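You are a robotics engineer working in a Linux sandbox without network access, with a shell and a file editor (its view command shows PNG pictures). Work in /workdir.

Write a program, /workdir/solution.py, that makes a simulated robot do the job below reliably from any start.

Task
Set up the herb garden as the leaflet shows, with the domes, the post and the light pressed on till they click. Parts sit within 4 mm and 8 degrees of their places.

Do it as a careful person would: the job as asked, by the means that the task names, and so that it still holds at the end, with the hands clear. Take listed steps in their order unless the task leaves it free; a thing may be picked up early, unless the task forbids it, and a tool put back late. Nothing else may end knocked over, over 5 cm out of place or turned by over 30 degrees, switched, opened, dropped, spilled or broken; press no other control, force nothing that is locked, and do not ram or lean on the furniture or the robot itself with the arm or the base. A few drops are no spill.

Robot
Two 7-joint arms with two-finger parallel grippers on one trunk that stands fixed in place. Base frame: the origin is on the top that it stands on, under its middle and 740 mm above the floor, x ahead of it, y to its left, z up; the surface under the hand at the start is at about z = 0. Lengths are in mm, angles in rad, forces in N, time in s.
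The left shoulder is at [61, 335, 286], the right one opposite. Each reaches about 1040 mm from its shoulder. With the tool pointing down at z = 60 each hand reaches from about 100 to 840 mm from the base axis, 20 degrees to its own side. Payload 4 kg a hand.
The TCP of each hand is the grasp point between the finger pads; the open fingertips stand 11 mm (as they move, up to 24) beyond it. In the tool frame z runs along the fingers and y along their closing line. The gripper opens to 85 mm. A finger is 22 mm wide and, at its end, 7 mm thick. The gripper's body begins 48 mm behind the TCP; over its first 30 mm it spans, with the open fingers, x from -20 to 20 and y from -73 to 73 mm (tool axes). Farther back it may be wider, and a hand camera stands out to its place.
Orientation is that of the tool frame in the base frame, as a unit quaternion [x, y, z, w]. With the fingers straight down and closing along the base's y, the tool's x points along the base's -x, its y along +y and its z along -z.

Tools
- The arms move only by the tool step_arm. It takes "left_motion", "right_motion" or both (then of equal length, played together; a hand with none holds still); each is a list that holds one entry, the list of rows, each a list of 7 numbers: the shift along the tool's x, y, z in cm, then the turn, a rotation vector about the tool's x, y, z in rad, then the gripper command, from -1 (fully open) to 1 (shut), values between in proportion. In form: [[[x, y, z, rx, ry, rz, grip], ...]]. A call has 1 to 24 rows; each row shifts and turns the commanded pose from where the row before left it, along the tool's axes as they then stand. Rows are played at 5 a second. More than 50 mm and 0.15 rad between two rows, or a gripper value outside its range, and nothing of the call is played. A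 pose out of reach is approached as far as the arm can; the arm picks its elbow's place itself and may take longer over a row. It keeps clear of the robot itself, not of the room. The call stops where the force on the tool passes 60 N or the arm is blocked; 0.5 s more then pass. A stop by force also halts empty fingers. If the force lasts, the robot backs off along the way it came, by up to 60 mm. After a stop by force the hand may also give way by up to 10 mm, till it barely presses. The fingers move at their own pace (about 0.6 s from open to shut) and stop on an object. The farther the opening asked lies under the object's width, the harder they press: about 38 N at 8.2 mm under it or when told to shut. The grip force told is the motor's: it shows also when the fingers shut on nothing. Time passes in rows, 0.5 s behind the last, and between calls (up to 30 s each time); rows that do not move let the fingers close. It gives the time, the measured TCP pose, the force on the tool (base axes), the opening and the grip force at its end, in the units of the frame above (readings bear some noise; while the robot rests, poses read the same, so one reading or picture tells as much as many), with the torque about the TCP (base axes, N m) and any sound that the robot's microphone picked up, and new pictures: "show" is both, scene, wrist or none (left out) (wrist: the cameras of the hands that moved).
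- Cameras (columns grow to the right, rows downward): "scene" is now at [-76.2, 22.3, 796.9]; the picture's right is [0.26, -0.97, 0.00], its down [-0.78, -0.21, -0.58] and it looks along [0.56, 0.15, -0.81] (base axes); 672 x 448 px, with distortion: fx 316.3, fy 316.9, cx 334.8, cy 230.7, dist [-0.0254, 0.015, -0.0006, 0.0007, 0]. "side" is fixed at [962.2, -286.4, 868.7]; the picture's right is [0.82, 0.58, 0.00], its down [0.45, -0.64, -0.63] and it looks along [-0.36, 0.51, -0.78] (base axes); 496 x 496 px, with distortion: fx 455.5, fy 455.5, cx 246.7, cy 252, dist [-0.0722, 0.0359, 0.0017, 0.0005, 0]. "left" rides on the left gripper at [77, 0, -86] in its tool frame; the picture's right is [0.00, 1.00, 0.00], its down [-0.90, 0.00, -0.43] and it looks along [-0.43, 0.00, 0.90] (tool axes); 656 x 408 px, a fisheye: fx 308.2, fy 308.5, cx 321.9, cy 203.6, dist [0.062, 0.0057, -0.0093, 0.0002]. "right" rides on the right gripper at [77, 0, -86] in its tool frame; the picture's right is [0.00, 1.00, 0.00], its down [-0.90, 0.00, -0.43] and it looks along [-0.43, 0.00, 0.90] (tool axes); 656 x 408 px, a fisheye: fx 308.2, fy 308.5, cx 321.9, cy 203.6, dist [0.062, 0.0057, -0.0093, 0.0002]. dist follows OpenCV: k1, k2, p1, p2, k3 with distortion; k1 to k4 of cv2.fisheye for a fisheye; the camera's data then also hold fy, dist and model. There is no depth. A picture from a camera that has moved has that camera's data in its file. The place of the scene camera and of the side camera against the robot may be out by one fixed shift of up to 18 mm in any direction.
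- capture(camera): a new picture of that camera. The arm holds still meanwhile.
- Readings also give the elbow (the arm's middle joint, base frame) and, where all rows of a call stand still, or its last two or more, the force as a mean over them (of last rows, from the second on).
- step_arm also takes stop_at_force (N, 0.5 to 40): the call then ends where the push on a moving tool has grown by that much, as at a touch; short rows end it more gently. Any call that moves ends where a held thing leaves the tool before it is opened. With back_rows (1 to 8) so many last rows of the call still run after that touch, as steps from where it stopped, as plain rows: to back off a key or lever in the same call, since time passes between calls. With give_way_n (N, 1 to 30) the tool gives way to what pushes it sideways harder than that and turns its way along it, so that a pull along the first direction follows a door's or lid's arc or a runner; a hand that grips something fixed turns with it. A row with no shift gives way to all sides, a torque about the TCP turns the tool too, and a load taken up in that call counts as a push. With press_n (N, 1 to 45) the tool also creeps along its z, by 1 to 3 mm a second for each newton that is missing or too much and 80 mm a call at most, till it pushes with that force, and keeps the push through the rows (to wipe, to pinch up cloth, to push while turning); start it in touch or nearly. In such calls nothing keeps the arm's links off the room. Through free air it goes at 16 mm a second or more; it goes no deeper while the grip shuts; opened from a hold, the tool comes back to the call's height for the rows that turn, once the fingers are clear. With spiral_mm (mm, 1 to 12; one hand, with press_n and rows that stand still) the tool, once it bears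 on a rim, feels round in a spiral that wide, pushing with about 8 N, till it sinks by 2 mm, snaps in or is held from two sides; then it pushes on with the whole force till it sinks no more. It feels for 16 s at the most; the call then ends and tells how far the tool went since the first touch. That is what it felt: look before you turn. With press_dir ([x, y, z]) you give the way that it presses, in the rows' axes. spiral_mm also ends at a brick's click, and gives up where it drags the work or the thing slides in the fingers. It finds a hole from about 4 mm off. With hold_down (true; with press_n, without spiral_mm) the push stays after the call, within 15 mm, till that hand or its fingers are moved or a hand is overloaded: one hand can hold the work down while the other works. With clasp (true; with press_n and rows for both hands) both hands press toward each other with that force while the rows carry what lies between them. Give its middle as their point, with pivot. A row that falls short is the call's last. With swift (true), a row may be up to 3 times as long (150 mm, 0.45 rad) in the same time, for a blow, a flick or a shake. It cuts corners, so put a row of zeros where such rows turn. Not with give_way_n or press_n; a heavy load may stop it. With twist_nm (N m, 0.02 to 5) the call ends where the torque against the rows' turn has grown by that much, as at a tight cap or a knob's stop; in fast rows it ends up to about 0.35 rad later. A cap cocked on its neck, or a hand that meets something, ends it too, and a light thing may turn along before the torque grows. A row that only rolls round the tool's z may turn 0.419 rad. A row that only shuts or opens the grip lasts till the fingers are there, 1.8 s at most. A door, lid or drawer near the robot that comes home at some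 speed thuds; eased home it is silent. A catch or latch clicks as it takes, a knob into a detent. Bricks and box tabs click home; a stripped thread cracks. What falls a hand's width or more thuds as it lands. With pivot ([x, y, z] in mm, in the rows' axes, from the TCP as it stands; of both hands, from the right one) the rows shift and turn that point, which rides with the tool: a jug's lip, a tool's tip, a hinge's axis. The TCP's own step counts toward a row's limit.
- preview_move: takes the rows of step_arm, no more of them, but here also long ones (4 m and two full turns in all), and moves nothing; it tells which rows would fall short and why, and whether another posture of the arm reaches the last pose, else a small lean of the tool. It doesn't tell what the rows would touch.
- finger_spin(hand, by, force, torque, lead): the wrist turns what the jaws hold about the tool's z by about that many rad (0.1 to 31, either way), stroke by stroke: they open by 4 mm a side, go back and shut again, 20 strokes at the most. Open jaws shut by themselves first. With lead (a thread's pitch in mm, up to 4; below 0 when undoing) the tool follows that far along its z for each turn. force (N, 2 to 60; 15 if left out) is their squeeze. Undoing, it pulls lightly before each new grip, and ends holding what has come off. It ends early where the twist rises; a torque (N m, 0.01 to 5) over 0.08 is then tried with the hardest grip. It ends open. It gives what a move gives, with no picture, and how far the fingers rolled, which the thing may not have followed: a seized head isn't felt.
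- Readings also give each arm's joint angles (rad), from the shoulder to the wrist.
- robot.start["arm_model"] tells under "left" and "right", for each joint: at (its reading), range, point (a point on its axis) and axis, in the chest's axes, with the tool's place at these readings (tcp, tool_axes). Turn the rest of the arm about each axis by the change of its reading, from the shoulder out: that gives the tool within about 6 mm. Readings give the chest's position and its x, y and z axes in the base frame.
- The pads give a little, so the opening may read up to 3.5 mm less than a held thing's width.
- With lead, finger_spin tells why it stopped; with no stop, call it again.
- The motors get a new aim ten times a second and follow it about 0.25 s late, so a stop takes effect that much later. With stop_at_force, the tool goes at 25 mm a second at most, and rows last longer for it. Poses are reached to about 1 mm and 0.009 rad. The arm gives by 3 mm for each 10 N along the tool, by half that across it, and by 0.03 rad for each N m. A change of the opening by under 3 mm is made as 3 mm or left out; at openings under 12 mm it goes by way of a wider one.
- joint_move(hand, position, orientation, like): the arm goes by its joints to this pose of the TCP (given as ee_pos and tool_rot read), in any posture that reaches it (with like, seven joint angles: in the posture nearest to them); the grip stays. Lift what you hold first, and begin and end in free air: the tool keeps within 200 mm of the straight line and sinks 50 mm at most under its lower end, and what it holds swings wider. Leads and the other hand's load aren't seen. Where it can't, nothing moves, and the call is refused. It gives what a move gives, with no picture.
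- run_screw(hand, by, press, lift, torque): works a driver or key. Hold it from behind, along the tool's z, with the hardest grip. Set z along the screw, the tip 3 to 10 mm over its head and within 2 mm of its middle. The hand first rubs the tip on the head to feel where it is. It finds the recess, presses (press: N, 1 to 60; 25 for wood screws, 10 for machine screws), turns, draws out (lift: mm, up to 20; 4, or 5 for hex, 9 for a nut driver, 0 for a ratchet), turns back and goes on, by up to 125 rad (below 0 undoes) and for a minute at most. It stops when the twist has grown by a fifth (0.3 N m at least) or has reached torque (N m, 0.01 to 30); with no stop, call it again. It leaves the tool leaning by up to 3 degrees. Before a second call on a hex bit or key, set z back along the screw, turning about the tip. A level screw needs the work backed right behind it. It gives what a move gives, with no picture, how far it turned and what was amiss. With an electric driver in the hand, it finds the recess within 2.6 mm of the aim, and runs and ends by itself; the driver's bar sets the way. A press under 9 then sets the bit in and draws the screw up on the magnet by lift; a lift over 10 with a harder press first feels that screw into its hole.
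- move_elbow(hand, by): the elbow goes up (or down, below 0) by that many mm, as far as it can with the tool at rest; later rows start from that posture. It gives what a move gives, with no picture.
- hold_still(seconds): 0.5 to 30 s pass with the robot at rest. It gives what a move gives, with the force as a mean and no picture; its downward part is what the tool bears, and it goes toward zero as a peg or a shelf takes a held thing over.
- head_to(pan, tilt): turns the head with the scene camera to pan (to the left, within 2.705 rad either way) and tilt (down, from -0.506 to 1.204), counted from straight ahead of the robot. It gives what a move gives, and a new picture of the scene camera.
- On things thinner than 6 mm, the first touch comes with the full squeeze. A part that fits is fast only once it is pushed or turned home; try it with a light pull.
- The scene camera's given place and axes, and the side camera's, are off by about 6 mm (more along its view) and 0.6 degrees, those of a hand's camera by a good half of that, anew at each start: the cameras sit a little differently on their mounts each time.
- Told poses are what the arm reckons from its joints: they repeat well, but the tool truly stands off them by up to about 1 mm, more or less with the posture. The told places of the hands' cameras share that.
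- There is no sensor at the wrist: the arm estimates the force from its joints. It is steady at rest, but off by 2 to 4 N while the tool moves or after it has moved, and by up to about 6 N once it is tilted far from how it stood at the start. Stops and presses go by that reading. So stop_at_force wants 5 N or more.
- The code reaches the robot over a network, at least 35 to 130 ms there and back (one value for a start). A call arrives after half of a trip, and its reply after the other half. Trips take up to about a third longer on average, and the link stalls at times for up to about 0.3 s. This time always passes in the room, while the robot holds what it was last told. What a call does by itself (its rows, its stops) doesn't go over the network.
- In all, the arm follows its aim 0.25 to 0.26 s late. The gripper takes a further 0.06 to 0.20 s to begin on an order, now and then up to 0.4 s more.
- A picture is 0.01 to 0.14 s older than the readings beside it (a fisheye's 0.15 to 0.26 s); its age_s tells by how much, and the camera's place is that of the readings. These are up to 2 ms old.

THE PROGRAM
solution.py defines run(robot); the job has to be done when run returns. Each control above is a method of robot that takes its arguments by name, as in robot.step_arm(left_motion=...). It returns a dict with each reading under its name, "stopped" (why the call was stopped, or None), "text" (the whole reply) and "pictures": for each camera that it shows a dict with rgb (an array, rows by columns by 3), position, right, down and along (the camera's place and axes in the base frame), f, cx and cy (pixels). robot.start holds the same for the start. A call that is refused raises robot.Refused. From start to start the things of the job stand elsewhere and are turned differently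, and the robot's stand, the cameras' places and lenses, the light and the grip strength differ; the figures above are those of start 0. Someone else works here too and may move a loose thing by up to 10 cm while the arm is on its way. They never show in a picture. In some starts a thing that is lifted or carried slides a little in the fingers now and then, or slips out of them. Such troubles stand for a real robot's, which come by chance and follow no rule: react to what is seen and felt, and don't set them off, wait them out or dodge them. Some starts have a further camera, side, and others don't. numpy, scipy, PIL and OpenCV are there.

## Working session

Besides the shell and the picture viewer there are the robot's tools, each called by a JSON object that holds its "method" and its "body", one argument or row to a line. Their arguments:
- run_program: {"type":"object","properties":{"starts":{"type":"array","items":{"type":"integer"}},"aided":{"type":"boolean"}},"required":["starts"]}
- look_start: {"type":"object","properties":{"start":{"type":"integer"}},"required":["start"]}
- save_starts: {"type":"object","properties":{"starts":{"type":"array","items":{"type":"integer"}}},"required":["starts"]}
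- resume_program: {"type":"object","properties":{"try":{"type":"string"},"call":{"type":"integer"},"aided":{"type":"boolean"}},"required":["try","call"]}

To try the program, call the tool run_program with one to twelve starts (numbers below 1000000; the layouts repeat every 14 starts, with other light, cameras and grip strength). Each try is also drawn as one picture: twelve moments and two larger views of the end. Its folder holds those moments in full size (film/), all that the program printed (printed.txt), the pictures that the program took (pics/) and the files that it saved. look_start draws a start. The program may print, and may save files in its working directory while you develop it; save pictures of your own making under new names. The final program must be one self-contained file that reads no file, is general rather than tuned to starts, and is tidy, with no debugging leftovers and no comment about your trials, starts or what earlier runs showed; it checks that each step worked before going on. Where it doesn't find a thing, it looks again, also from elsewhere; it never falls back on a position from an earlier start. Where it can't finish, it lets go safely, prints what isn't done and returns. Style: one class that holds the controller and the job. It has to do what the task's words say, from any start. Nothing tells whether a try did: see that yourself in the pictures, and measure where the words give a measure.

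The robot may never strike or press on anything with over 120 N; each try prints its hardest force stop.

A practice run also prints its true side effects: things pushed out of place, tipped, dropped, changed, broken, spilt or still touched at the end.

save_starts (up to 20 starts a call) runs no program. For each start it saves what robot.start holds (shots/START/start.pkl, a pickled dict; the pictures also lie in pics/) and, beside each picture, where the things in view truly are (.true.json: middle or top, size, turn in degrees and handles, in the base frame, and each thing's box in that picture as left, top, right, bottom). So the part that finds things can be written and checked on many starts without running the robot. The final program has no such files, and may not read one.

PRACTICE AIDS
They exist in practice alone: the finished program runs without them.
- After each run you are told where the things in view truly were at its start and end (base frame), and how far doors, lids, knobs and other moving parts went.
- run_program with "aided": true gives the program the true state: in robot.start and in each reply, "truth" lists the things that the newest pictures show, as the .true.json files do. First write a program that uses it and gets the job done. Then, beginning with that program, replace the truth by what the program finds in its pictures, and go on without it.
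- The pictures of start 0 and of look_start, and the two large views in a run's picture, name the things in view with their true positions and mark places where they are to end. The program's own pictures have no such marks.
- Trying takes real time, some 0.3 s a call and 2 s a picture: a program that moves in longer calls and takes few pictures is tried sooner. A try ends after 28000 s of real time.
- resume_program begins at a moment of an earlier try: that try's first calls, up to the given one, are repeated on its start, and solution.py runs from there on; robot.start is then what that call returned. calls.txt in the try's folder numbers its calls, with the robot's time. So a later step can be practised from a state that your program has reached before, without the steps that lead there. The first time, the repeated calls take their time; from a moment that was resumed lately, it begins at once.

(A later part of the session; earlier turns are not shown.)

```bash
cd /workdir; cat dev/src/a_head.py dev/src/b2_lens.py dev/src/b3_colour.py
```

```text
"""Sets up the herb garden with the left arm and the camera on its hand.

Lengths are in mm and poses are 4 x 4 matrices in the base frame. Every thing has a model made of convex
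solids. The models are fitted to the pictures, before and after each grip, and the same solids keep the
hand clear of whatever it isn't meant to touch.
"""
import re
from functools import lru_cache
from itertools import product
from types import SimpleNamespace

import cv2
import numpy as np
from scipy.ndimage import gaussian_filter1d
from scipy.spatial import ConvexHull
from scipy.spatial.transform import Rotation


class Record(SimpleNamespace):
    """A bundle of named values that equals only itself."""
    __eq__, __ne__, __hash__ = object.__eq__, object.__ne__, object.__hash__


# ---------------------------------------------------------------- geometry

def unit(v):
    return v / np.maximum(np.linalg.norm(v, axis=-1, keepdims=True), 1e-9)


def shift(x=0.0, y=0.0, z=0.0):
    offset = np.stack(np.broadcast_arrays(x, y, z), -1)
    out = np.tile(np.eye(4), offset.shape[:-1] + (1, 1))
    out[..., :3, 3] = offset
    return out


def motion(offset, rotvec):
    """Poses from offsets and rotation vectors."""
    rotvec = np.asarray(rotvec, float)
    out = np.tile(np.eye(4), rotvec.shape[:-1] + (1, 1))
    out[..., :3, :3] = Rotation.from_rotvec(rotvec.reshape(-1, 3)).as_matrix().reshape(rotvec.shape + (3,))
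    out[..., :3, 3] = offset
    return out


def turn(axis, degrees):
    return motion(0.0, np.radians(degrees)[..., None] * np.eye(3)["xyz".index(axis)])


def rotvec(pose):
    return Rotation.from_matrix(pose[..., :3, :3].reshape(-1, 3, 3)).as_rotvec().reshape(pose.shape[:-2] + (3,))


def inverse(pose):
    return np.linalg.inv(pose)


def apply(pose, points):
    return np.asarray(points, float) @ np.swapaxes(pose[..., :3, :3], -1, -2) + pose[..., None, :3, 3]


def apart(a, b):
    """The distance in mm and the angle in degrees between poses."""
    between = inverse(a) @ b
    return np.linalg.norm(between[..., :3, 3], axis=-1), np.degrees(np.linalg.norm(rotvec(between), axis=-1))


def between(a, b, shares):
    """Poses on the straight way from a to b."""
    shares = np.asarray(shares, float)[:, None]
    step = inverse(a) @ b
    return a @ motion(shares * step[:3, 3], shares * rotvec(step))


def lean(pose):
    """The angle of a pose's z axis from the vertical, in degrees."""
    return np.degrees(np.arccos(np.clip(pose[..., 2, 2], -1, 1)))


def heading_of(pose):
    return np.degrees(np.arctan2(pose[..., 1, 0], pose[..., 0, 0]))


def pointing(x, y, z, heading, tilt=0.0):
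    """A tool pose: fingers down, camera toward the heading, then tilted that way."""
    return shift(x, y, z) @ turn("z", heading) @ turn("y", -np.asarray(tilt)) @ turn("x", 180)


# ---------------------------------------------------------------- solids

def outline(half_x, half_y, radius, z, x=0.0, y=0.0):
    """A level rectangle with rounded corners, anticlockwise."""
    steps = 8 if radius else 1
    angle = (np.arange(4 * steps) + 0.5) * np.pi / 2 / steps
    way = np.c_[np.cos(angle), np.sin(angle)]
    points = np.sign(way) * [half_x - radius, half_y - radius] + way * radius / np.cos(angle[0]) + [x, y]
    return np.c_[points, np.full(len(points), float(z))]


def circle(radius, z, x=0.0):
    return outline(radius, radius, radius, z, x)


def trapezium(near_half, far_half, half_y, z, y=0.0):
    return np.array([[far_half, y + half_y, z], [-far_half, y + half_y, z],
                     [-near_half, y - half_y, z], [near_half, y - half_y, z]], float)


def edge_points(starts, ends, first, second, spacing):
    """Points along edges, each with its edge's direction, its share of the length and both faces' normals."""
    length = np.linalg.norm(ends - starts, axis=1)
    pieces = np.ceil(length / spacing).astype(int)
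    edge = np.repeat(np.arange(len(starts)), pieces)
    share = (np.arange(len(edge)) - np.repeat(np.cumsum(pieces) - pieces, pieces) + 0.5) / pieces[edge]
    along = (ends - starts)[edge]
    return Record(points=starts[edge] + share[:, None] * along, along=along / pieces[edge, None],
                  first=first[edge], second=second[edge])


def solid(*rings, colour=None, spacing=6.0):
    """The convex body through level outlines with equally many corners, given from the bottom up."""
    corner = np.array(rings)
    after = np.roll(corner, -1, 1)
    side = unit(np.cross(after[:-1] - corner[:-1] + after[1:] - corner[1:], corner[1:] - corner[:-1]))
    up = np.tile([0.0, 0.0, 1.0], (1, corner.shape[1], 1))
    faces = np.concatenate([-up, side, up])
    edges = edge_points(*(np.concatenate([level.reshape(-1, 3), rising.reshape(-1, 3)]) for level, rising in
                          ((corner, corner[:-1]), (after, corner[1:]), (faces[:-1], np.roll(side, 1, 1)),
                           (faces[1:], side))), spacing)
    normals = np.vstack([-up[0, 0], side.reshape(-1, 3), up[0, 0]])
    corners = corner.reshape(-1, 3)
    return Record(corners=corners, normals=normals, offsets=(corners @ normals.T).max(0), edges=edges, colour=colour,
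                  low=corners.min(0), high=corners.max(0))


def box(half_x, half_y, z0, z1, radius=0.0, x=0.0, y=0.0, **options):
    return solid(outline(half_x, half_y, radius, z0, x, y), outline(half_x, half_y, radius, z1, x, y), **options)


def lathe(*profile, **options):
    return solid(*(circle(radius, z) for radius, z in profile), **options)


def opening_rim(ring):
    """The edge of an opening in a top face."""
    up = np.tile([0.0, 0.0, 1.0], (len(ring), 1))
    return edge_points(ring, np.roll(ring, -1, 0), up, up, 5.0)


def distance(body, points, limit):
    """A lower bound of the points' distances from a solid, up to the limit."""
    if points.size > 60000 and len(points) > 1:
        return np.concatenate([distance(body, half, limit) for half in np.array_split(points, 2)])
    out = np.full(points.shape[:-1], float(limit))
    near = np.all((points > body.low - limit) & (points < body.high + limit), -1)
    if near.any():
        inner = points[near]
        planes = (inner @ body.normals.T - body.offsets).max(1)
        beyond = np.linalg.norm(np.maximum(np.maximum(body.low - inner, inner - body.high), 0), axis=1)
        out[near] = np.minimum(np.where(planes > 0, np.maximum(planes, beyond), planes), limit)
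    return out


def thinned(points, spacing):
    return points[np.unique(np.round(points / spacing), axis=0, return_index=True)[1]]


def skin(solids, spacing):
    """Points that cover the corners and edges of solids."""
    return thinned(np.vstack([body.corners for body in solids] + [body.edges.points for body in solids]), spacing)


def fingertip(opening):
    """How far the fingertips stand beyond the TCP."""
    return np.sqrt(57.15 ** 2 - (opening / 2 - 4.93) ** 2) - 32.05


def finger_solids(opening):
    inner, tip, out = opening / 2, fingertip(opening), []
    for side in (1, -1):
        def ring(half_x, y0, y1, z):
            return outline(half_x, (y1 - y0) / 2, 0, z, y=side * (y0 + y1) / 2)
        out += [solid(ring(11, inner, inner + 12, tip - 37), ring(11, inner, inner + 7.5, tip), spacing=5.0),
                solid(ring(20, inner - 3, inner + 32, tip - 58), ring(20, inner - 3, inner + 32, tip - 45),
                      ring(14, inner, inner + 20, tip - 35), spacing=9.0),
                solid(ring(20, 5, 69, -92), ring(20, inner - 3, inner + 32, tip - 58), spacing=12.0)]
    return out


CAMERA = (76.8, 0.0, -86.1)
PALM = [box(20, 30, -78, -50, spacing=8.0), box(36, 43, -100, -78, spacing=14.0),
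        box(22, 22, -119, -75, x=83, spacing=11.0), box(14, 22, -130, -88, x=-51, spacing=11.0),
        box(45, 45, -175, -140, x=40, spacing=15.0), box(25, 16, -140, -105, x=60, spacing=15.0),
        lathe(*((46, z) for z in (-175, -150, -125, -100)))]
PALM_POINTS = np.vstack([skin(PALM[:-1], 5.0), PALM[-1].corners[::2]])


@lru_cache
def hand_points(opening):
    return np.vstack([skin(finger_solids(opening), 3.0), PALM_POINTS])


# ---------------------------------------------------------------- pictures

def to_pixels(lens, local):
    """The fisheye's pixels for points in the camera's frame."""
    off_axis = np.hypot(local[..., 0], local[..., 1])
    angle = np.minimum(np.arctan2(off_axis, local[..., 2]), 1.5)
    scale = angle * np.polyval(lens.curve, angle * angle) / np.maximum(off_axis, 1e-9)
    return lens.centre + lens.focal * scale[..., None] * local[..., :2]


def to_rays(lens, pixels):
    flat = (pixels - lens.centre) / lens.focal
    angle = bent = np.linalg.norm(flat, axis=-1, keepdims=True)
    for _ in range(6):
        angle = bent / np.polyval(lens.curve, angle * angle)
    return np.concatenate([unit(flat) * np.sin(angle), np.cos(angle)], -1)


def project(view, points):
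    return to_pixels(view.lens, (points - view.camera[:3, 3]) @ view.camera[:3, :3])


def sample(image, pixels):
    """An image's values between its pixels; zero outside it."""
    flat = pixels.reshape(-1, 2).astype(np.float32)
    padded = np.zeros((len(flat) // 1024 + 1, 1024, 2), np.float32)
    padded.reshape(-1, 2)[:len(flat)] = flat
    values = cv2.remap(image, padded, None, cv2.INTER_LINEAR)
    return values.reshape(-1, *image.shape[2:])[:len(flat)].reshape(pixels.shape[:-1] + image.shape[2:])


def shadow(view, solids, pose, grow=0):
    """The pixels that solids cover."""
    mask = np.zeros(view.image.shape[:2], np.uint8)
    for body in solids:
        points = apply(pose, np.vstack([body.corners, body.edges.points]))
        ahead = unit(points - view.camera[:3, 3]) @ view.camera[:3, 2] > 0.2
        if ahead.sum() > 2:
            cv2.fillConvexPoly(mask, cv2.convexHull(np.round(project(view, points[ahead])).astype(np.int32)), 1)
    return cv2.dilate(mask, np.ones((2 * grow + 1,) * 2, np.uint8)) if grow else mask


def blocked(eye, points, solids, pose):
    """Whether solids stand between the eye and the points."""
    back = inverse(pose)
    eye, points = apply(back, [eye])[0], apply(back, points)
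    way = points - eye
    length = np.linalg.norm(way, axis=1)
    out = np.zeros(len(points), bool)
    for body in solids:
        middle = (body.low + body.high) / 2 - eye
        near = np.flatnonzero(np.linalg.norm(np.cross(way, middle), axis=1) / length
                              < np.linalg.norm(body.high - body.low) / 2)
        slope = way[near] @ body.normals.T
        with np.errstate(divide="ignore", invalid="ignore"):
            crossing = (body.offsets - 0.3 - body.normals @ eye) / slope
        enter = np.where(slope <= 0, crossing, 0).max(1, initial=0)
        leave = np.where(slope > 0, crossing, 1).min(1, initial=1)
        out[near] |= (enter < leave) & (enter < 1 - 0.5 / length[near])
    return out


def ground(view, pixels, height):
    """Where the rays of pixels meet a level plane."""
    rays = to_rays(view.lens, pixels) @ view.camera[:3, :3].T
    return view.camera[:3, 3] + rays * ((height - view.camera[2, 3]) / np.minimum(rays[..., 2], -0.02))[..., None]


# Each colour's log red/green, log blue/green and log green, how the first two follow the third, and the spreads.
PALETTE = {"wood": ([0.115, -0.215, 4.7], [-0.08, 0.10], [0.035, 0.045, 0.45]),
           "green": ([-0.215, -0.19, 4.2], [0.0, 0.03], [0.04, 0.055, 0.5]),
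           "brown": ([0.37, -0.27, 3.15], [0.0, -0.06], [0.10, 0.10, 0.45]),
           "blue": ([-0.17, 0.045, 4.85], [0.0, 0.0], [0.035, 0.04, 0.3]),
           "white": ([-0.02, 0.01, 4.6], [-0.06, 0.05], [0.035, 0.04, 0.55]),
           "black": ([0.03, 0.03, 2.6], [0.0, 0.0], [0.11, 0.11, 0.38])}


def colour_shares(image):
    """For each colour, how likely each pixel of a white-balanced picture has it, from 0 to 255."""
    red, green, blue = cv2.split(np.log(image + 6))
    shares = {}
    for name, (middle, slope, spread) in PALETTE.items():
        light = green - middle[2]
        miss = (((red - green - middle[0] - slope[0] * light) / spread[0]) ** 2
                + ((blue - green - middle[1] - slope[1] * light) / spread[1]) ** 2 + (light / spread[2]) ** 2)
        shares[name] = (1 + miss / 8) ** -5
    total = sum(shares.values()) + 3e-4
    return {name: np.round(255 * share / total).astype(np.uint8) for name, share in shares.items()}


MOUNT_SPREAD = (4, 4, 4, 0.5, 0.5, 0.5)
FLAT = (8, 8, 0.05, 0.03, 0.03, 6)
LOOSE = (8, 8, 4, 8, 8, 10)
IN_SEAT = (1.5, 1.5, 3, 2, 2, 2)
STEADY = (1.5, 1.5, 0.7, 0.05, 0.05, 0.3)
CELL = 5.0
GRID = np.stack(np.meshgrid(np.arange(70, 1180, CELL), np.arange(-140, 470, CELL), np.arange(0, 150, CELL),
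                            indexing="ij"), -1).astype(np.float32)


def template(part, rest):
    """Pairs of points for a resting thing, one just inside it and one beside it, and the colour of the first."""
    coloured = [body for body in part.solids if body.colour]
    chance, corners = np.random.default_rng(0), apply(rest, np.vstack([body.corners for body in coloured]))
    inner = chance.uniform(corners.min(0), corners.max(0), (20000, 3))
    angle = chance.uniform(0, 2 * np.pi, len(inner))
    pairs = np.stack([inner, inner + (10 + part.radius / 20) * np.c_[np.cos(angle), np.sin(angle), 0 * angle]], 1)
    depth = np.array([distance(body, apply(inverse(rest), inner), 20.0) for body in coloured])
    beside = np.min([distance(body, apply(inverse(rest), pairs[:, 1]), 20.0) for body in part.solids], 0)
    good = np.flatnonzero((depth.min(0) < -2) & (beside > 4) & (inner[:, 2] < 130))[:160]
    return pairs[good], np.array([list(PALETTE).index(body.colour) for body in coloured])[depth[:, good].argmin(0)]
```

```bash
cd /workdir; cat dev/src/b_shapes.py
```

```text
# ---------------------------------------------------------------- the things

BOARD_TOP = 10.0
DECK_TOP = 82.0
SOCKET_Y = 73.5
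HOLES = (-86.0, 0.0, 86.0)
RIB_X = 43.0


def visible_edges(solids, rims):
    """The edge points of the coloured solids and of the rims, without those that lie within another solid."""
    groups = [(body.edges, body.colour, body) for body in solids if body.colour] + [(rim, "", None) for rim in rims]
    keep = [np.all([distance(other, edges.points, 1.0) > 0.3 for other in solids if other is not body] + [
        np.ones(len(edges.points), bool)], 0) if body else slice(None) for edges, _, body in groups]
    merged = Record(**{name: np.vstack([np.empty((0, 3))] + [getattr(group[0], name)[kept] for group, kept in
                                                             zip(groups, keep)])
                       for name in ("points", "along", "first", "second")})
    merged.colour = np.concatenate([[]] + [np.full(len(group[0].points[kept]), group[1])
                                           for group, kept in zip(groups, keep)])
    merged.sharp = (merged.colour == "") | (merged.colour != "black") & ((merged.first * merged.second).sum(1) < 0.7)
    return merged


def kind(name, solids, rims=(), lies=(), rests=(), tilts=(0,), rolls=(0,), twins=(np.eye(4),), round=False):
    """A kind of thing.

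    Other than upright, it can be set down turned about its x axis by `lies`, and is often found turned by `rests`.
    After a fall it may be turned by any of the `tilts` about x and `rolls` about y. `twins` are moves that hardly show.
    """
    corners = np.vstack([body.corners for body in solids])
    middle = (corners.min(0) + corners.max(0)) / 2

    def resting(tilts, rolls=(0,)):
        ways = [turn("x", tilt) @ turn("y", roll) @ shift(*-middle) for tilt in tilts for roll in rolls]
        return [shift(z=-apply(way, corners)[:, 2].min()) @ way for way in ways]

    return Record(name=name, solids=solids, edges=visible_edges(solids, rims), corners=corners, middle=middle,
                  radius=np.linalg.norm(corners - middle, axis=1).max(), skin=skin(solids, 7.0), round=round,
                  stands=resting((0, *lies)), rests=resting((0, *lies, *rests)), tumbles=resting(tilts, rolls),
                  twins=twins, grips=[], button=None)


ANY_TILT = range(0, 181, 20)
TANK = kind("tank", [box(135, 58, 0, 78, 28, colour="white"), box(21.8, 16.5, 0, 78, y=SOCKET_Y, colour="white")],
            [opening_rim(outline(131.3, 54.2, 26, 78)), opening_rim(trapezium(14.7, 10.6, 9.5, 78, SOCKET_Y))],
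            twins=turn("z", [0, 180]))
DECK = kind("deck", [box(134.8, 58, 5.5, 10, 28, colour="black"), box(130, 53, 0, 5.5, 24, colour="black"),
                     box(2.5, 17, 10, 23, x=RIB_X), box(2.5, 17, 10, 23, x=-RIB_X)],
            [opening_rim(circle(19.7, 10, x)) for x in HOLES], tilts=range(-45, 46, 15), rolls=range(-24, 25, 12))
BASKET = kind("basket", [lathe((12.3, 0), (19.5, 39), colour="white"), lathe((24.6, 39), (24.6, 41), colour="white"),
                         lathe((21.8, 41), (21.8, 52), colour="white")], [opening_rim(circle(18.1, 52))],
              lies=[74, 180], tilts=ANY_TILT, round=True)
PLUG = kind("plug", [lathe((8, 0), (14.3, 40), (14.3, 56), colour="brown")], lies=[82, 180],
            tilts=ANY_TILT, round=True)
DOME = kind("dome", [lathe((24.3, 0), (24.4, 11.5), (23.3, 17), (21.2, 22.3), (16.7, 27.8), colour="blue")],
            lies=[113, 180], rests=[20], tilts=ANY_TILT, round=True)
POST = kind("post", [solid(trapezium(14, 10, 9, 0), trapezium(14, 10, 9, 35), colour="black"),
                     solid(trapezium(11.3, 7.9, 6.8, 35), trapezium(11.3, 7.9, 6.8, 199), colour="white")],
            [opening_rim(trapezium(11.3, 7.9, 6.8, 35))], lies=[90], tilts=range(30, 151, 12), twins=turn("z", [0, 102, 180, 258]))
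LIGHT = kind("light", [box(115, 26.5, 2, 20, 23, colour="white"), box(15.7, 17, 5, 20, y=43, colour="white"),
                       box(19, 14.4, 0, 22, y=SOCKET_Y, colour="white")],
             tilts=range(-80, 81, 20), rolls=range(-36, 37, 12))
PARTS_BOARD = kind("parts board", [box(130, 150, 0, 9.5, 12, colour="green"), box(18, 115, 9.5, 24, x=-22),
                                   box(16, 3, 9.5, 26, x=104, y=62), box(16, 3, 9.5, 26, x=104, y=-29)],
                   [opening_rim(shift(y=y)[:3, 3] + circle(11.4, 24, -22)) for y in (-90, 0, 90)],
                   twins=turn("z", [0, 90, 180, 270]))
FAR_BOARD = kind("far board", [box(140, 150, 0, 9.5, 12, colour="green")], twins=turn("z", [0, 90]))

LEAFLET = kind("leaflet", [solid(outline(210, 10, 0, 0, y=-10), outline(210, 8, 0, 8, y=-12), colour="white"),
                           solid(outline(210, 1, 0, 8, y=-5), outline(210, 1, 0, 80, y=-41), colour="white"),
                           solid(outline(210, 95, 0, 0, y=-97), outline(210, 2, 0, 268, y=-137))],
               twins=shift(np.arange(-80, 81, 40)))

SCENERY = (PARTS_BOARD, FAR_BOARD, LEAFLET)

# Room that the left hand leaves to its own arm's foot and to the head's mast.
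TRUNK = kind("trunk", [box(50, 50, 0, 340, 50, x=60, y=332), box(60, 60, 0, 900, 60, x=-25)])
# Room that is left free round a part for the hand to get at it.
ELBOW_ROOM = kind("elbow room", [box(110, 110, 0, 100, 110)])


def grip_family(point, headings, pitches, width, depth, squeeze, play, cost=0.0, fits=True, aside=0.0, skew=0.0,
                roll=0.0):
    """Grips that close on a point of a thing, `depth` behind the fingertips.

    The jaws come `play` wider than the thing and shut to `squeeze` under its width. With `aside`, a pitched
    finger meets the point that much nearer to its lower corner. With `skew` they come turned by that angle and
    straighten the thing as they shut. A `roll` of 90 degrees has them close along the thing's z axis. `fits` tells
    whether the grips serve to fit the thing.
    """
    def tool(heading, pitch):
        return (shift(*point) @ turn("z", heading) @ turn("x", roll) @ pointing(0, 0, 0, 0, pitch)
                @ shift(x=aside * np.sign(pitch), z=depth - fingertip(width)))

    return [Record(tool=tool(heading + skew, pitch), hold=tool(heading, pitch), width=width,
                   wide=min(width + play, 85.0), shut=max(width - squeeze, 0.0), cost=cost + min(abs(pitch), 80) / 12,
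                   fits=fits)
            for heading in headings for pitch in pitches]


def both_ways(*angles):
    return [sign * angle for angle in angles for sign in (1, -1)]


def low_grips(x, y, headings, pitches, width, floor, **options):
    """Grips on a low thing whose fingers end just over the floor, however they are pitched."""
    return [grip for pitch in pitches for grip in
            grip_family((x, y, floor + 11 * abs(np.sin(np.radians(pitch)))), headings, [pitch], width, 0.0, **options)]


AROUND = range(0, 360, 15)
DECK.grips = [grip for x in (RIB_X, -RIB_X) for grip in
              low_grips(x, 0, (90, 270), [0] + both_ways(8, 16, 24), 5.0, 12.0, squeeze=5, play=26)]
UPTURNED = both_ways(*range(90, 180, 15)) + [180]
BASKET.grips = (grip_family((0, 0, 48.5), AROUND, [0, 10, -10], 43.5, 4.0, 5, 22)
                + grip_family((0, 0, 48.5), AROUND, both_ways(*range(20, 81, 10)), 49.0, 9.0, 6, 18, 1.0)
                + grip_family((0, 0, 37), AROUND, UPTURNED, 49.0, 7.0, 6, 18, fits=False))
PLUG.grips = (grip_family((0, 0, 49), AROUND, [0] + both_ways(*range(10, 81, 10)), 29.0, 6.5, 5, 20)
              + grip_family((0, 0, 43), AROUND, UPTURNED, 29.0, 5.0, 5, 20, fits=False)
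              + grip_family((0, 0, 12), AROUND, UPTURNED[-5:], 22.0, 6.0, 6, 20, 5.0, fits=False)
              + [grip for roll in (90, -90) for grip in
                 grip_family((0, 0, 28), AROUND, [0], 56.0, 4.5, 5, 16, 10.0, fits=False, roll=roll)])
DOME.grips = (grip_family((0, 0, 2.5), AROUND, [0], 48.0, 0.0, 9, 18)
              + grip_family((0, 0, 4.0), AROUND, both_ways(10), 48.0, 0.0, 9, 18, 1.0)
              + [grip for pitch in (20, 30, 40) for grip in
                 grip_family((0, 0, 2 + 5 * np.sin(np.radians(pitch))), AROUND, both_ways(pitch), 48.0, 0.0, 9, 18,
                             pitch / 10, aside=6.0)]
              + grip_family((0, 0, 13), AROUND, both_ways(50, 60, 70), 48.0, 6.0, 9, 18, 12.0)
              + grip_family((0, 0, 10), AROUND, both_ways(75) + UPTURNED, 48.0, 7.0, 9, 18, fits=False))
POST.grips = (grip_family((0, 0, 188), (0, 180), [0] + both_ways(10, 20, 30), 14.0, 14.0, 14, 26)
              + [grip for z, depth in product((20, 55, 95, 115, 140, 185), (9.5, 5.5, 3.5))
                 for heading, width in (((90, 28), (0, 18)) if z < 35 else ((90, 24), (0, 14)))
                 for grip in grip_family((0, 0, z), (heading, heading + 180),
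                                         both_ways(70, 80, 90) if z > 90 else both_ways(90, 100, 110), width, depth,
                                         width, 24, 9.5 - depth + abs(z - 95) / 5 + 15 * (z < 90), False)])
LIGHT.grips = (low_grips(0, SOCKET_Y, (90, 270), [0] + both_ways(10, 20, 30), 38.0, 4.0, squeeze=38, play=24)
               + [grip for skew in (0, 12, -12, 24, -24) for x, y, heading, width in
                  ((0, SOCKET_Y, 90, 38.0), (0, 46, 90, 30.0), (42, 0, 0, 54.0), (-42, 0, 0, 54.0),
                   (70, 0, 0, 54.0), (-70, 0, 0, 54.0))
                  for grip in low_grips(x, y, (heading, heading + 180), (0, 25, 40, 50, 56, 61), width, 2.5,
                                        squeeze=width, play=26 + abs(skew), fits=False, skew=skew,
                                        cost=abs(skew) / 3 + np.hypot(x, y - 10) / 20)])

# For each part: how far above its seat it is brought, a rim can catch it and it is surely inside, the height on the
# part of what surrounds the seat, the push that sets it (N), and where a part that clicks can be pressed from above.
for _part, *_values in ((DECK, 35, 6, 3.5, 0, 8, None), (BASKET, 60, 39, 5, 39, 0, None), (PLUG, 70, 49, 5, 49, 0, None),
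                        (DOME, 40, 9, 4, -1, 22, (0, 0, 28.5)), (POST, 55, 28, 16, 0, 30, (0, 0, 199)),
                        (LIGHT, 40, 17, 12.5, 0, 34, (0, SOCKET_Y, 22))):
    _part.lead, _part.entry, _part.inside, _part.ledge, _part.push, _part.button = _values
# The light's bar sags within the play of its socket while it is pressed on, so it is held up a little.
AGAINST_SAG = shift(y=SOCKET_Y) @ turn("x", -1.5) @ shift(y=-SOCKET_Y)
APPROACH = 55.0
LIFT = 45.0
REGRIP_COST = 20.0
PARKED = pointing(470, 420, 400, -45)

# Places, headings and tilts of the tool from which the hand camera sees the whole work area from all sides.
SURVEY = [(520, 330, 200, -90, 40), (330, 170, 230, -80, 0), (300, 300, 200, -130, 15), (400, 200, 200, 0, 15),
          (500, 200, 190, 0, -25), (600, 170, 250, -50, 20), (760, 260, 200, -20, 40), (850, 150, 190, 20, 50),
          (570, 230, 250, 60, 25), (560, 100, 200, 90, 40), (380, 100, 190, 95, 25), (340, 250, 240, 90, 0)]
UNKNOWN = kind("unknown", [box(520, 200, 0, 120, x=620, y=200),
                           solid(outline(320, 125, 0, 0, 580, -100), outline(320, 55, 0, 280, 580, -170))])
```

```bash
cd /workdir; cat dev/src/c_arm.py dev/src/d1_look.py
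```

```text
class Setback(Exception):
    """A step didn't go as planned; the job looks again and goes on from what it finds."""


class Stuck(Exception):
    """The job can't go on."""


class HerbGarden:
    """The arm's controller, what the hand camera tells about the table, and the job."""

    def __init__(self, robot):
        self.robot = robot
        self.reply = robot.start
        self.opening = 85.0
        self.things = [Record(kind=part, pose=None, last=None, in_hand=None, seated=part is TANK, clicked=False,
                              fell=False)
                       for part in [TANK, PARTS_BOARD, FAR_BOARD, DECK, POST, LIGHT, *3 * [BASKET, PLUG, DOME], LEAFLET]]
        self.tank = self.things[0]
        self.seats = self.list_seats()
        self.grip = None
        self.aim = None
        self.failed_aims = []
        self.table = None
        self.light_in_reach = False
        self.garden_measured = True
        self.crowded = None
        self.held = None
        self.as_gripped = None
        self.taken_at = None
        self.misses = 0
        self.tries_left = 0
        self.key_margin = 0.03
        self.grip_lists = {}
        self.chance = np.random.default_rng(0)
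        self.biases = []
        self.mount = np.eye(4)
        self.gain = np.ones(3)
        self.calibrated = False
        self.read_arm_model(robot.start)
        self.note_bias(robot.start["pictures"]["left"])

    # ------------------------------------------------------------ kinematics

    def read_arm_model(self, start):
        model = start["arm_model"]["left"]
        chest = np.eye(4)
        chest[:3] = np.c_[np.transpose(start["chest axes"]), start["chest position"]]
        self.limits = np.array(model["range"], float).T
        self.joint_points = apply(chest, model["point"])
        self.joint_axes = unit(np.array(model["axis"]) @ chest[:3, :3].T)
        self.joint_readings = np.array(model["at"], float)
        self.model_tool = chest @ motion(model["tcp"], rotvec(np.transpose(model["tool_axes"])))
        tool, points, axes = self.forward(np.zeros((1, 7)))
        self.shoulder, self.straight_tool = points[0, 1], tool[0, :3, :3]
        self.links = np.diff([points[0, 1, 2], points[0, 3, 2], points[0, 5, 2], tool[0, 2, 3]])
        self.senses = np.sign(axes[0, :, 1] + axes[0, :, 2])

    def forward(self, joints):
        """The tool's poses, and a point on each joint's axis with that axis, for rows of joint angles."""
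        steps = motion(0.0, (joints - self.joint_readings)[..., None] * self.joint_axes)
        steps[..., :3, 3] = self.joint_points - np.einsum("njab,jb->nja", steps[..., :3, :3], self.joint_points)
        for joint in range(1, 7):
            steps[:, joint] = steps[:, joint - 1] @ steps[:, joint]
        points = np.einsum("njab,jb->nja", steps[..., :3, :3], self.joint_points) + steps[..., :3, 3]
        return steps[:, 6] @ self.model_tool, points, np.einsum("njab,jb->nja", steps[..., :3, :3], self.joint_axes)

    def elbow_up(self, tools):
        """Rough joint angles for tool poses, with the elbow straight above the line to the wrist."""
        upper, fore, hand = self.links
        way = tools[:, :3, 3] - hand * tools[:, :3, 2] - self.shoulder
        span = np.clip(np.linalg.norm(way, axis=1), 1.01 * abs(upper - fore), upper + fore - 1)
        heading = np.arctan2(way[:, 1], way[:, 0])
        pitch = (np.arctan2(np.hypot(way[:, 0], way[:, 1]), way[:, 2])
                 - np.arccos((upper ** 2 + span ** 2 - fore ** 2) / (2 * upper * span)))
        bend = np.arccos((span ** 2 - upper ** 2 - fore ** 2) / (2 * upper * fore))
        forearm = (turn("z", np.degrees(heading)) @ turn("y", np.degrees(pitch + bend)))[:, :3, :3]
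        wrist = np.swapaxes(forearm, 1, 2) @ tools[:, :3, :3] @ self.straight_tool.T
        sense = np.where(wrist[:, 0, 2] < -0.5 * np.abs(wrist[:, 1, 2]), -1.0, 1.0)
        return self.senses * np.c_[heading, pitch, 0 * pitch, bend,
                                   np.arctan2(sense * wrist[:, 1, 2], sense * wrist[:, 0, 2]),
                                   sense * np.arccos(np.clip(wrist[:, 2, 2], -1, 1)),
                                   np.arctan2(sense * wrist[:, 2, 1], -sense * wrist[:, 2, 0])]

    def solve(self, tools, joints=None, rounds=6, aiming=1.0):
        """Joint angles as near to the tool poses as the arm gets, and how far off they leave it.

        `aiming` tells how much the tool's orientation counts beside its place.
        """
        joints = self.elbow_up(tools) if joints is None else np.broadcast_to(joints, (len(tools), 7))
        for attempt in range(rounds + 1):
            joints = np.clip(joints, self.limits[0] + 0.03, self.limits[1] - 0.03)
            reached, points, axes = self.forward(joints)
            error = np.c_[(tools - reached)[:, :3, 3] / 300, aiming * rotvec(tools @ inverse(reached))]
            if attempt == rounds:
                return joints, 300 * np.linalg.norm(error, axis=1)
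            jacobian = np.concatenate([np.cross(axes, reached[:, None, :3, 3] - points) / 300, aiming * axes], 2)
            normal = np.swapaxes(jacobian, 1, 2) @ jacobian + 3e-3 * np.eye(6)
            step = (jacobian @ np.linalg.solve(normal, error[..., None]))[..., 0]
            joints = joints + step / np.maximum(1, np.abs(step).max(1, keepdims=True) / 0.3)

    def strain(self, joints, miss):
        """A cost for postures near a limit, a stretched arm or a straight wrist; infinite out of reach."""
        room = np.minimum(joints - self.limits[0], self.limits[1] - joints) - [0, 0, 0, 0, 0, 0, 0.15]
        cost = 40 * np.maximum(0.35 - room, 0).sum(1) + 20 * np.maximum(0.3 - np.abs(joints[:, 5]), 0)
        cost += 3 * np.maximum(np.abs(joints[:, 4]) - 1.2, 0)
        return np.where((miss < 1.5) & (room.min(1) > 0.06), cost, np.inf)

    def distrust(self, tools):
        """A cost for tool poses like those at which something has gone wrong."""
        cost = np.zeros(len(tools))
        for aim in self.failed_aims:
            length, angle = apart(aim, tools)
            cost += 8 * (length < 80) * np.maximum(1 - angle / 40, 0)
        return cost

    # ------------------------------------------------------------ keeping clear

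    def gaps(self, tools, points, things, limit=30.0):
        """For each tool pose, the least distance from points that ride on the tool to the things."""
        least = np.full(len(tools), limit)
        for thing in things:
            local = inverse(thing.pose) @ tools
            middle = apply(inverse(local), [thing.kind.middle])[:, 0]
            outside = np.maximum(np.maximum(points.min(0) - middle, middle - points.max(0)), 0)
            near = np.linalg.norm(outside, axis=1) < thing.kind.radius + limit
            if near.any():
                placed = apply(local[near], points).astype(np.float32)
                for body in thing.kind.solids:
                    least[near] = np.minimum(least[near], distance(body, placed, limit).min(1))
        return least

    def obstacles(self, *but):
        things = [thing for thing in self.things if thing.pose is not None and thing is not self.held
                  and not any(thing is other for other in but)]
        return things + [Record(kind=TRUNK, pose=np.eye(4))]

    def skyline(self):
        """By how much the things stand, or last stood, higher than loose parts do."""
        known = [(thing.last if thing.pose is None else thing.pose, thing.kind) for thing in self.things
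                 if thing is not self.held and thing.kind not in SCENERY and (thing.pose is not None or not thing.fell)]
        return max([0] + [apply(pose, part.corners)[:, 2].max() - 120 for pose, part in known if pose is not None])

    def hazards(self):
        """What the arm stays away from; while a thing is lost, that is all the room where it could be."""
        lost = any(thing.pose is None for thing in self.things)
        return self.obstacles() + [Record(kind=UNKNOWN, pose=shift(z=self.skyline()))] * lost

    def moving_points(self, *openings):
        """Points that cover the hand, as it is and at the openings, and what it holds."""
        load = [apply(self.held.in_hand, self.held.kind.skin)] if self.held else []
        return np.vstack([hand_points(opening) for opening in {round(self.width()), *openings}] + load)

    def room(self, tools, points, things):
        """The least distance from points that ride on the tool to the things and the table."""
        height = (tools[:, 2, :3] @ points.T).min(1) + tools[:, 2, 3]
        return np.minimum(height, self.gaps(tools, points, things))

    def arm_room(self, joints, things):
        """The least distance from the forearm and the wrist to the things and the table."""
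        tools, points, _ = self.forward(joints)
        flange = apply(tools, [[0, 0, -190]])[:, 0]
        shares = np.linspace(0, 1, 6)[:, None, None]
        spine = np.concatenate([points[:, 3] + shares * (points[:, 5] - points[:, 3]),
                                points[:, 5] + shares[1::2] * (flange - points[:, 5])])
        least = np.minimum(spine[..., 2], 80.0)
        for thing in things:
            local = apply(inverse(thing.pose), spine.reshape(-1, 3)).reshape(spine.shape)
            for body in thing.kind.solids:
                least = np.minimum(least, distance(body, local, 80.0))
        return least.min(0) - 50

    # ------------------------------------------------------------ moving

    def reading(self, hand):
        return motion(self.reply[hand + "_ee_pos"], Rotation.from_quat(self.reply[hand + "_tool_rot"]).as_rotvec())

    def note_bias(self, picture):
        """The tool's readings stand off the camera's told places by a steady shift; each picture measures it."""
        self.biases.append(picture["position"] - apply(self.reading("left"), [CAMERA])[0])

    def tool(self, hand="left"):
        return shift(*np.mean(self.biases, 0)) @ self.reading(hand)

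    def joints(self):
        return np.array(self.reply["left_joint angles"], float)

    def width(self):
        return self.reply["left_gripper_width"]

    def force(self):
        return np.array(self.reply["left_contact_force"], float)

    def listen(self, reply):
        """Notes from a reply's sounds that the part at the hand has clicked, or has popped loose again."""
        for sound in re.findall("snap|click|pop", "".join(re.findall("(?m)^heard.*", reply["text"]))):
            parts = [thing for thing in self.things
                     if thing.kind.button and thing.pose is not None and thing.clicked == (sound == "pop")]
            ways = [0 if thing is self.held else apart(thing.pose @ shift(*thing.kind.button), self.tool())[0]
                    for thing in parts]
            if parts:
                parts[np.argmin(ways)].clicked = sound != "pop"
        return reply

    def wait(self, seconds):
        self.reply = self.listen(self.robot.hold_still(seconds=seconds))

    def play(self, poses, hand="left", **options):
        """Plays one row to each pose in turn; returns why the arm stopped short, or None."""
        grip = float(np.clip(1 - 2 * self.opening / 85, -1, 1)) if hand == "left" else -1.0
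        for first in range(0, len(poses), 22):
            chain = self.densified(np.concatenate([[self.tool(hand)], poses[first:first + 22]]))
            steps = inverse(chain[:-1]) @ chain[1:]
            rows = np.c_[steps[:, :3, 3] / 10, rotvec(steps), np.full(len(steps), grip)].tolist()
            for row in range(0, len(rows), 24):
                self.reply = self.listen(self.robot.step_arm(**{hand + "_motion": [rows[row:row + 24]]}, **options))
                if self.reply["stopped"]:
                    return self.reply["stopped"]
        return None

    @staticmethod
    def densified(chain):
        """The chain of poses with every step short enough for a row."""
        length, angle = apart(chain[:-1], chain[1:])
        pieces = np.ceil(np.maximum(np.maximum(length / 49, angle / 8.4), 1e-6)).astype(int)
        return np.concatenate([chain[:1]] + [between(a, b, np.arange(1, n + 1) / n)
                                             for a, b, n in zip(chain[:-1], chain[1:], pieces)])

    def line(self, goal, step=25.0, hand="left", **options):
        start = self.tool(hand)
        length, angle = apart(start, goal)
        count = max(1, int(np.ceil(max(length / step, angle / 5))))
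        return self.play(between(start, goal, np.arange(1, count + 1) / count), hand, **options)

    def settle(self, goal, point=(0.0, 0.0, 0.0), tolerance=0.6):
        """Goes the last little way to a pose, then makes up for what a point on the tool falls short by."""
        self.expect_free(self.line(goal, 12.0, **({"stop_at_force": 10} if self.held is None else {})))
        for _ in range(3):
            miss = (apply(goal, [point]) - apply(self.tool(), [point]))[0]
            if np.linalg.norm(miss) < tolerance:
                return
            self.expect_free(self.line(shift(*miss) @ self.tool()))
        if np.linalg.norm(miss) > 3:
            raise Setback("the arm doesn't get to its pose")

    def set_jaws(self, opening):
        self.opening = opening
        self.play([self.tool()] * 2)

    @staticmethod
    def expect_free(stopped):
        if stopped:
            raise Setback(stopped)

    def heights(self, first, last, share):
        """Heights along a way, from the lowest choice to the highest; a load stays low for as long as it can."""
        def ramp(along):
            return np.sin(np.pi / 2 * np.clip(4 * along, 0, 1))

        choices = [first + (top - first) * ramp(share - delay) - (top - last) * (1 - ramp(1 - share))
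                   for top in max(first, last) + np.array([0, 20, 45, 80, 130, 200, 280])
                   for delay in ((0.0, 0.2, 0.4) if self.held and top > first else (0.0,))]
        return sorted(choices + [np.interp(share, [0.1, 0.9], [first, last])], key=np.mean)

    def route(self, goal, goal_joints):
        """Tool poses that lead to the goal over everything on the table, as low as leaves good room."""
        start, start_joints = self.tool(), self.joints()
        points, things = self.moving_points(max(self.opening, round(self.width()))), self.hazards()
        share = np.linspace(0, 1, 41)[:, None]
        progress = np.clip((share - 0.1) / 0.8, 0, 1)
        seeds = start_joints + progress * (goal_joints - start_joints)
        swung = self.forward(seeds)[0]
        level = swung.copy()
        level[:, :3, 3] = start[:3, 3] + progress * (goal - start)[:3, 3]
        at_ends = np.minimum(self.room(np.array([start, goal]), points, things),
                             self.arm_room(np.array([start_joints, goal_joints]), things)) - 0.5
        from_ends = np.minimum(share, 1 - share)[:, 0]
        wanted = np.minimum(np.where(share[:, 0] < 0.5, *at_ends) + 80 * from_ends, 22)
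        best = Record(cost=np.inf)
        for height in self.heights(start[2, 3], goal[2, 3], share[:, 0]):
            if best.cost < height.mean() / 5 + 1:
                break
            for base, aiming in ((level, 1.0), (swung, 1.0), (level, 0.0), (swung, 0.0)):
                joints, _ = self.solve(shift(z=height - base[:, 2, 3]) @ base, seeds, 8, aiming)
                tools = self.forward(joints)[0]
                lack = np.maximum(wanted - np.minimum(self.room(tools, points, things),
                                                      self.arm_room(joints, things)), 0).max()
                cost = lack ** 2 + height.mean() / 5
                if np.abs(np.diff(joints, axis=0)).max() < 0.45 and lack < 12 and cost < best.cost - 2:
                    best = Record(cost=cost, joints=joints, tools=tools)
        if best.cost == np.inf:
            raise Setback("no clear way for the arm")
        joints, tools = best.joints, best.tools
        tools[0], tools[-1] = start, goal
        length, angle = apart(tools[:-1], tools[1:])
        pace = np.max([length / 40, angle / 7, np.abs(np.diff(joints, axis=0)).max(1) / 0.11], 0) + 1e-6
        clock = np.r_[0, np.cumsum(pace * np.interp(from_ends[1:], [0, 0.12], [2.0, 1.0]))]
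        count = int(np.ceil(clock[-1]))
        index = np.minimum(np.interp(np.arange(1, count + 1) / count * clock[-1], clock, np.arange(41)), 40 - 1e-9)
        return np.array([between(tools[int(i)], tools[int(i) + 1], [i % 1])[0] for i in index])

    def travel(self, goal, opening=None):
        """Goes to a pose; with an opening, the empty fingers take that on the way."""
        self.aim = goal
        if opening is not None:
            if self.gaps(self.tool()[None], self.moving_points(0.0, 40.0, opening), self.obstacles())[0] < 3:
                self.rise()
            self.opening = opening
        joints, miss = self.solve(goal[None])
        if miss[0] > 3:
            raise Setback("a pose is out of reach")
        self.expect_free(self.play(self.route(goal, joints[0])))
        length, angle = apart(self.tool(), goal)
        if length > 15 or angle > 4:
            raise Setback("the arm fell short of its pose")

    def park_right_hand(self):
        start = self.tool("right")
        self.line(shift(z=430 - start[2, 3]) @ start, 40.0, "right")
        self.line(shift(*(np.array([450, -260, 430]) - start[:3, 3])) @ start, 45.0, "right")

    # ------------------------------------------------------------ taking pictures

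    def look(self):
        self.wait(0.5)
        if self.held:
            self.held.pose = self.tool() @ self.held.in_hand
        picture = self.listen(self.robot.capture(camera="left"))["pictures"]["left"]
        self.note_bias(picture)
        return self.make_view(picture, self.tool(), self.width())

    def look_from(self, tools):
        """Views from those of the tool poses that the arm gets to."""
        views = []
        for tool in tools:
            try:
                self.travel(tool)
            except Setback:
                self.rise()
            views.append(self.look())
            if self.held:
                views[-1].clear *= shadow(views[-1], self.held.kind.solids, self.held.pose, 5) == 0
        return views

    def vantages(self, point, count, away=170.0):
        """Tool poses from which the camera sees a point from sides as different as can be."""
        heading, tilt = (grid.ravel() for grid in np.meshgrid(np.arange(0, 360, 30), [-15, 0, 20, 40, 55]))
        tools = np.concatenate([pointing(*point, heading, tilt) @ shift(z=-back) for back in (0, 70, 140) + np.array(away)])
        joints, miss = self.solve(tools)
        things, eyes = self.hazards(), apply(tools, [CAMERA])[:, 0]
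        cost = (self.strain(joints, miss) + np.linalg.norm(eyes - point, axis=1) / 30 + np.tile(tilt, 3) / 15
                + 8 * np.maximum(joints[:, 0] - 0.9, 0))
        points = self.moving_points(0.0, 40.0, 85.0)
        room = np.min([self.room(shift(z=up) @ tools, points, things) for up in (0, 40, 80, 120)], 0)
        cost[(room < 20) | (self.arm_room(joints, things) < 15)] = np.inf
        for thing in self.obstacles():
            if min(distance(body, apply(inverse(thing.pose), [point]), 15.0)[0] for body in thing.kind.solids) > 10:
                cost += 15 * np.array([blocked(eye, [point], thing.kind.solids, thing.pose)[0] for eye in eyes])
        ways, chosen, at = unit(eyes - point), [], self.joints()
        while len(chosen) < count and np.isfinite(cost).any():
            chosen.append(np.argmin(cost + 1.5 * np.abs(joints - at).max(1)))
            cost = cost + 25 * np.exp((ways @ ways[chosen[-1]] - 1) / 0.15)
            at = joints[chosen[-1]]
        return tools[chosen]

    def make_view(self, picture, tool, width):
        told = motion(picture["position"], rotvec(np.c_[picture["right"], picture["down"], picture["along"]]))
        lens = Record(centre=np.array([picture["cx"], picture["cy"]]), focal=np.array([picture["f"], picture["fy"]]),
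                      curve=np.r_[picture["dist"][::-1], 1.0])
        view = Record(told=told, lens=lens, tool=tool, width=width, plain=picture["rgb"])
        self.develop(view)
        return view

    def develop(self, view):
        """Balances a view's colours, and marks the pixels that neither the fingers nor the lens's rim hide."""
        view.camera = view.told @ self.mount
        view.image = cv2.GaussianBlur((view.plain * self.gain).astype(np.float32), (0, 0), 0.6)
        view.shares = colour_shares(view.image)
        rows, columns = view.image.shape[:2]
        across, down = np.meshgrid(np.arange(columns), np.arange(rows))
        aside = np.abs(across - view.lens.centre[0])
        inside = (np.hypot(aside, down - view.lens.centre[1]) < 0.525 * columns) & ((down < 0.9 * rows) | (aside < 35))
        fingers = shadow(view, finger_solids(view.width), view.tool, 3 if self.calibrated else 12)
        view.clear = (inside & (fingers == 0)).astype(np.float32)

    def balance(self, views):
        """Sets the colour gains by the table's wood."""
        floor = np.stack(np.meshgrid(np.arange(150, 1000, 10), np.arange(-20, 380, 10), 0), -1).reshape(-1, 3)
        colours = np.vstack([sample(view.image, pixels)[sample(view.clear, pixels) > 0.99]
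                             for view in views for pixels in [project(view, floor)]]) / self.gain + 1
        tints = np.log(colours[:, ::2] / colours[:, 1:2])
        tint = np.array([0.22, -0.3])
        for reach in (0.2, 0.15, 0.1, 0.08, 0.08, 0.08):
            wood = (np.linalg.norm(tints - tint, axis=1) < reach) & (colours[:, 1] > np.median(colours[:, 1]) * 0.7)
            tint = np.median(tints[wood], 0)
        self.gain = np.exp([0.12 - tint[0], 0, -0.23 - tint[1]]) * 110 / np.median(colours[wood, 1])
```

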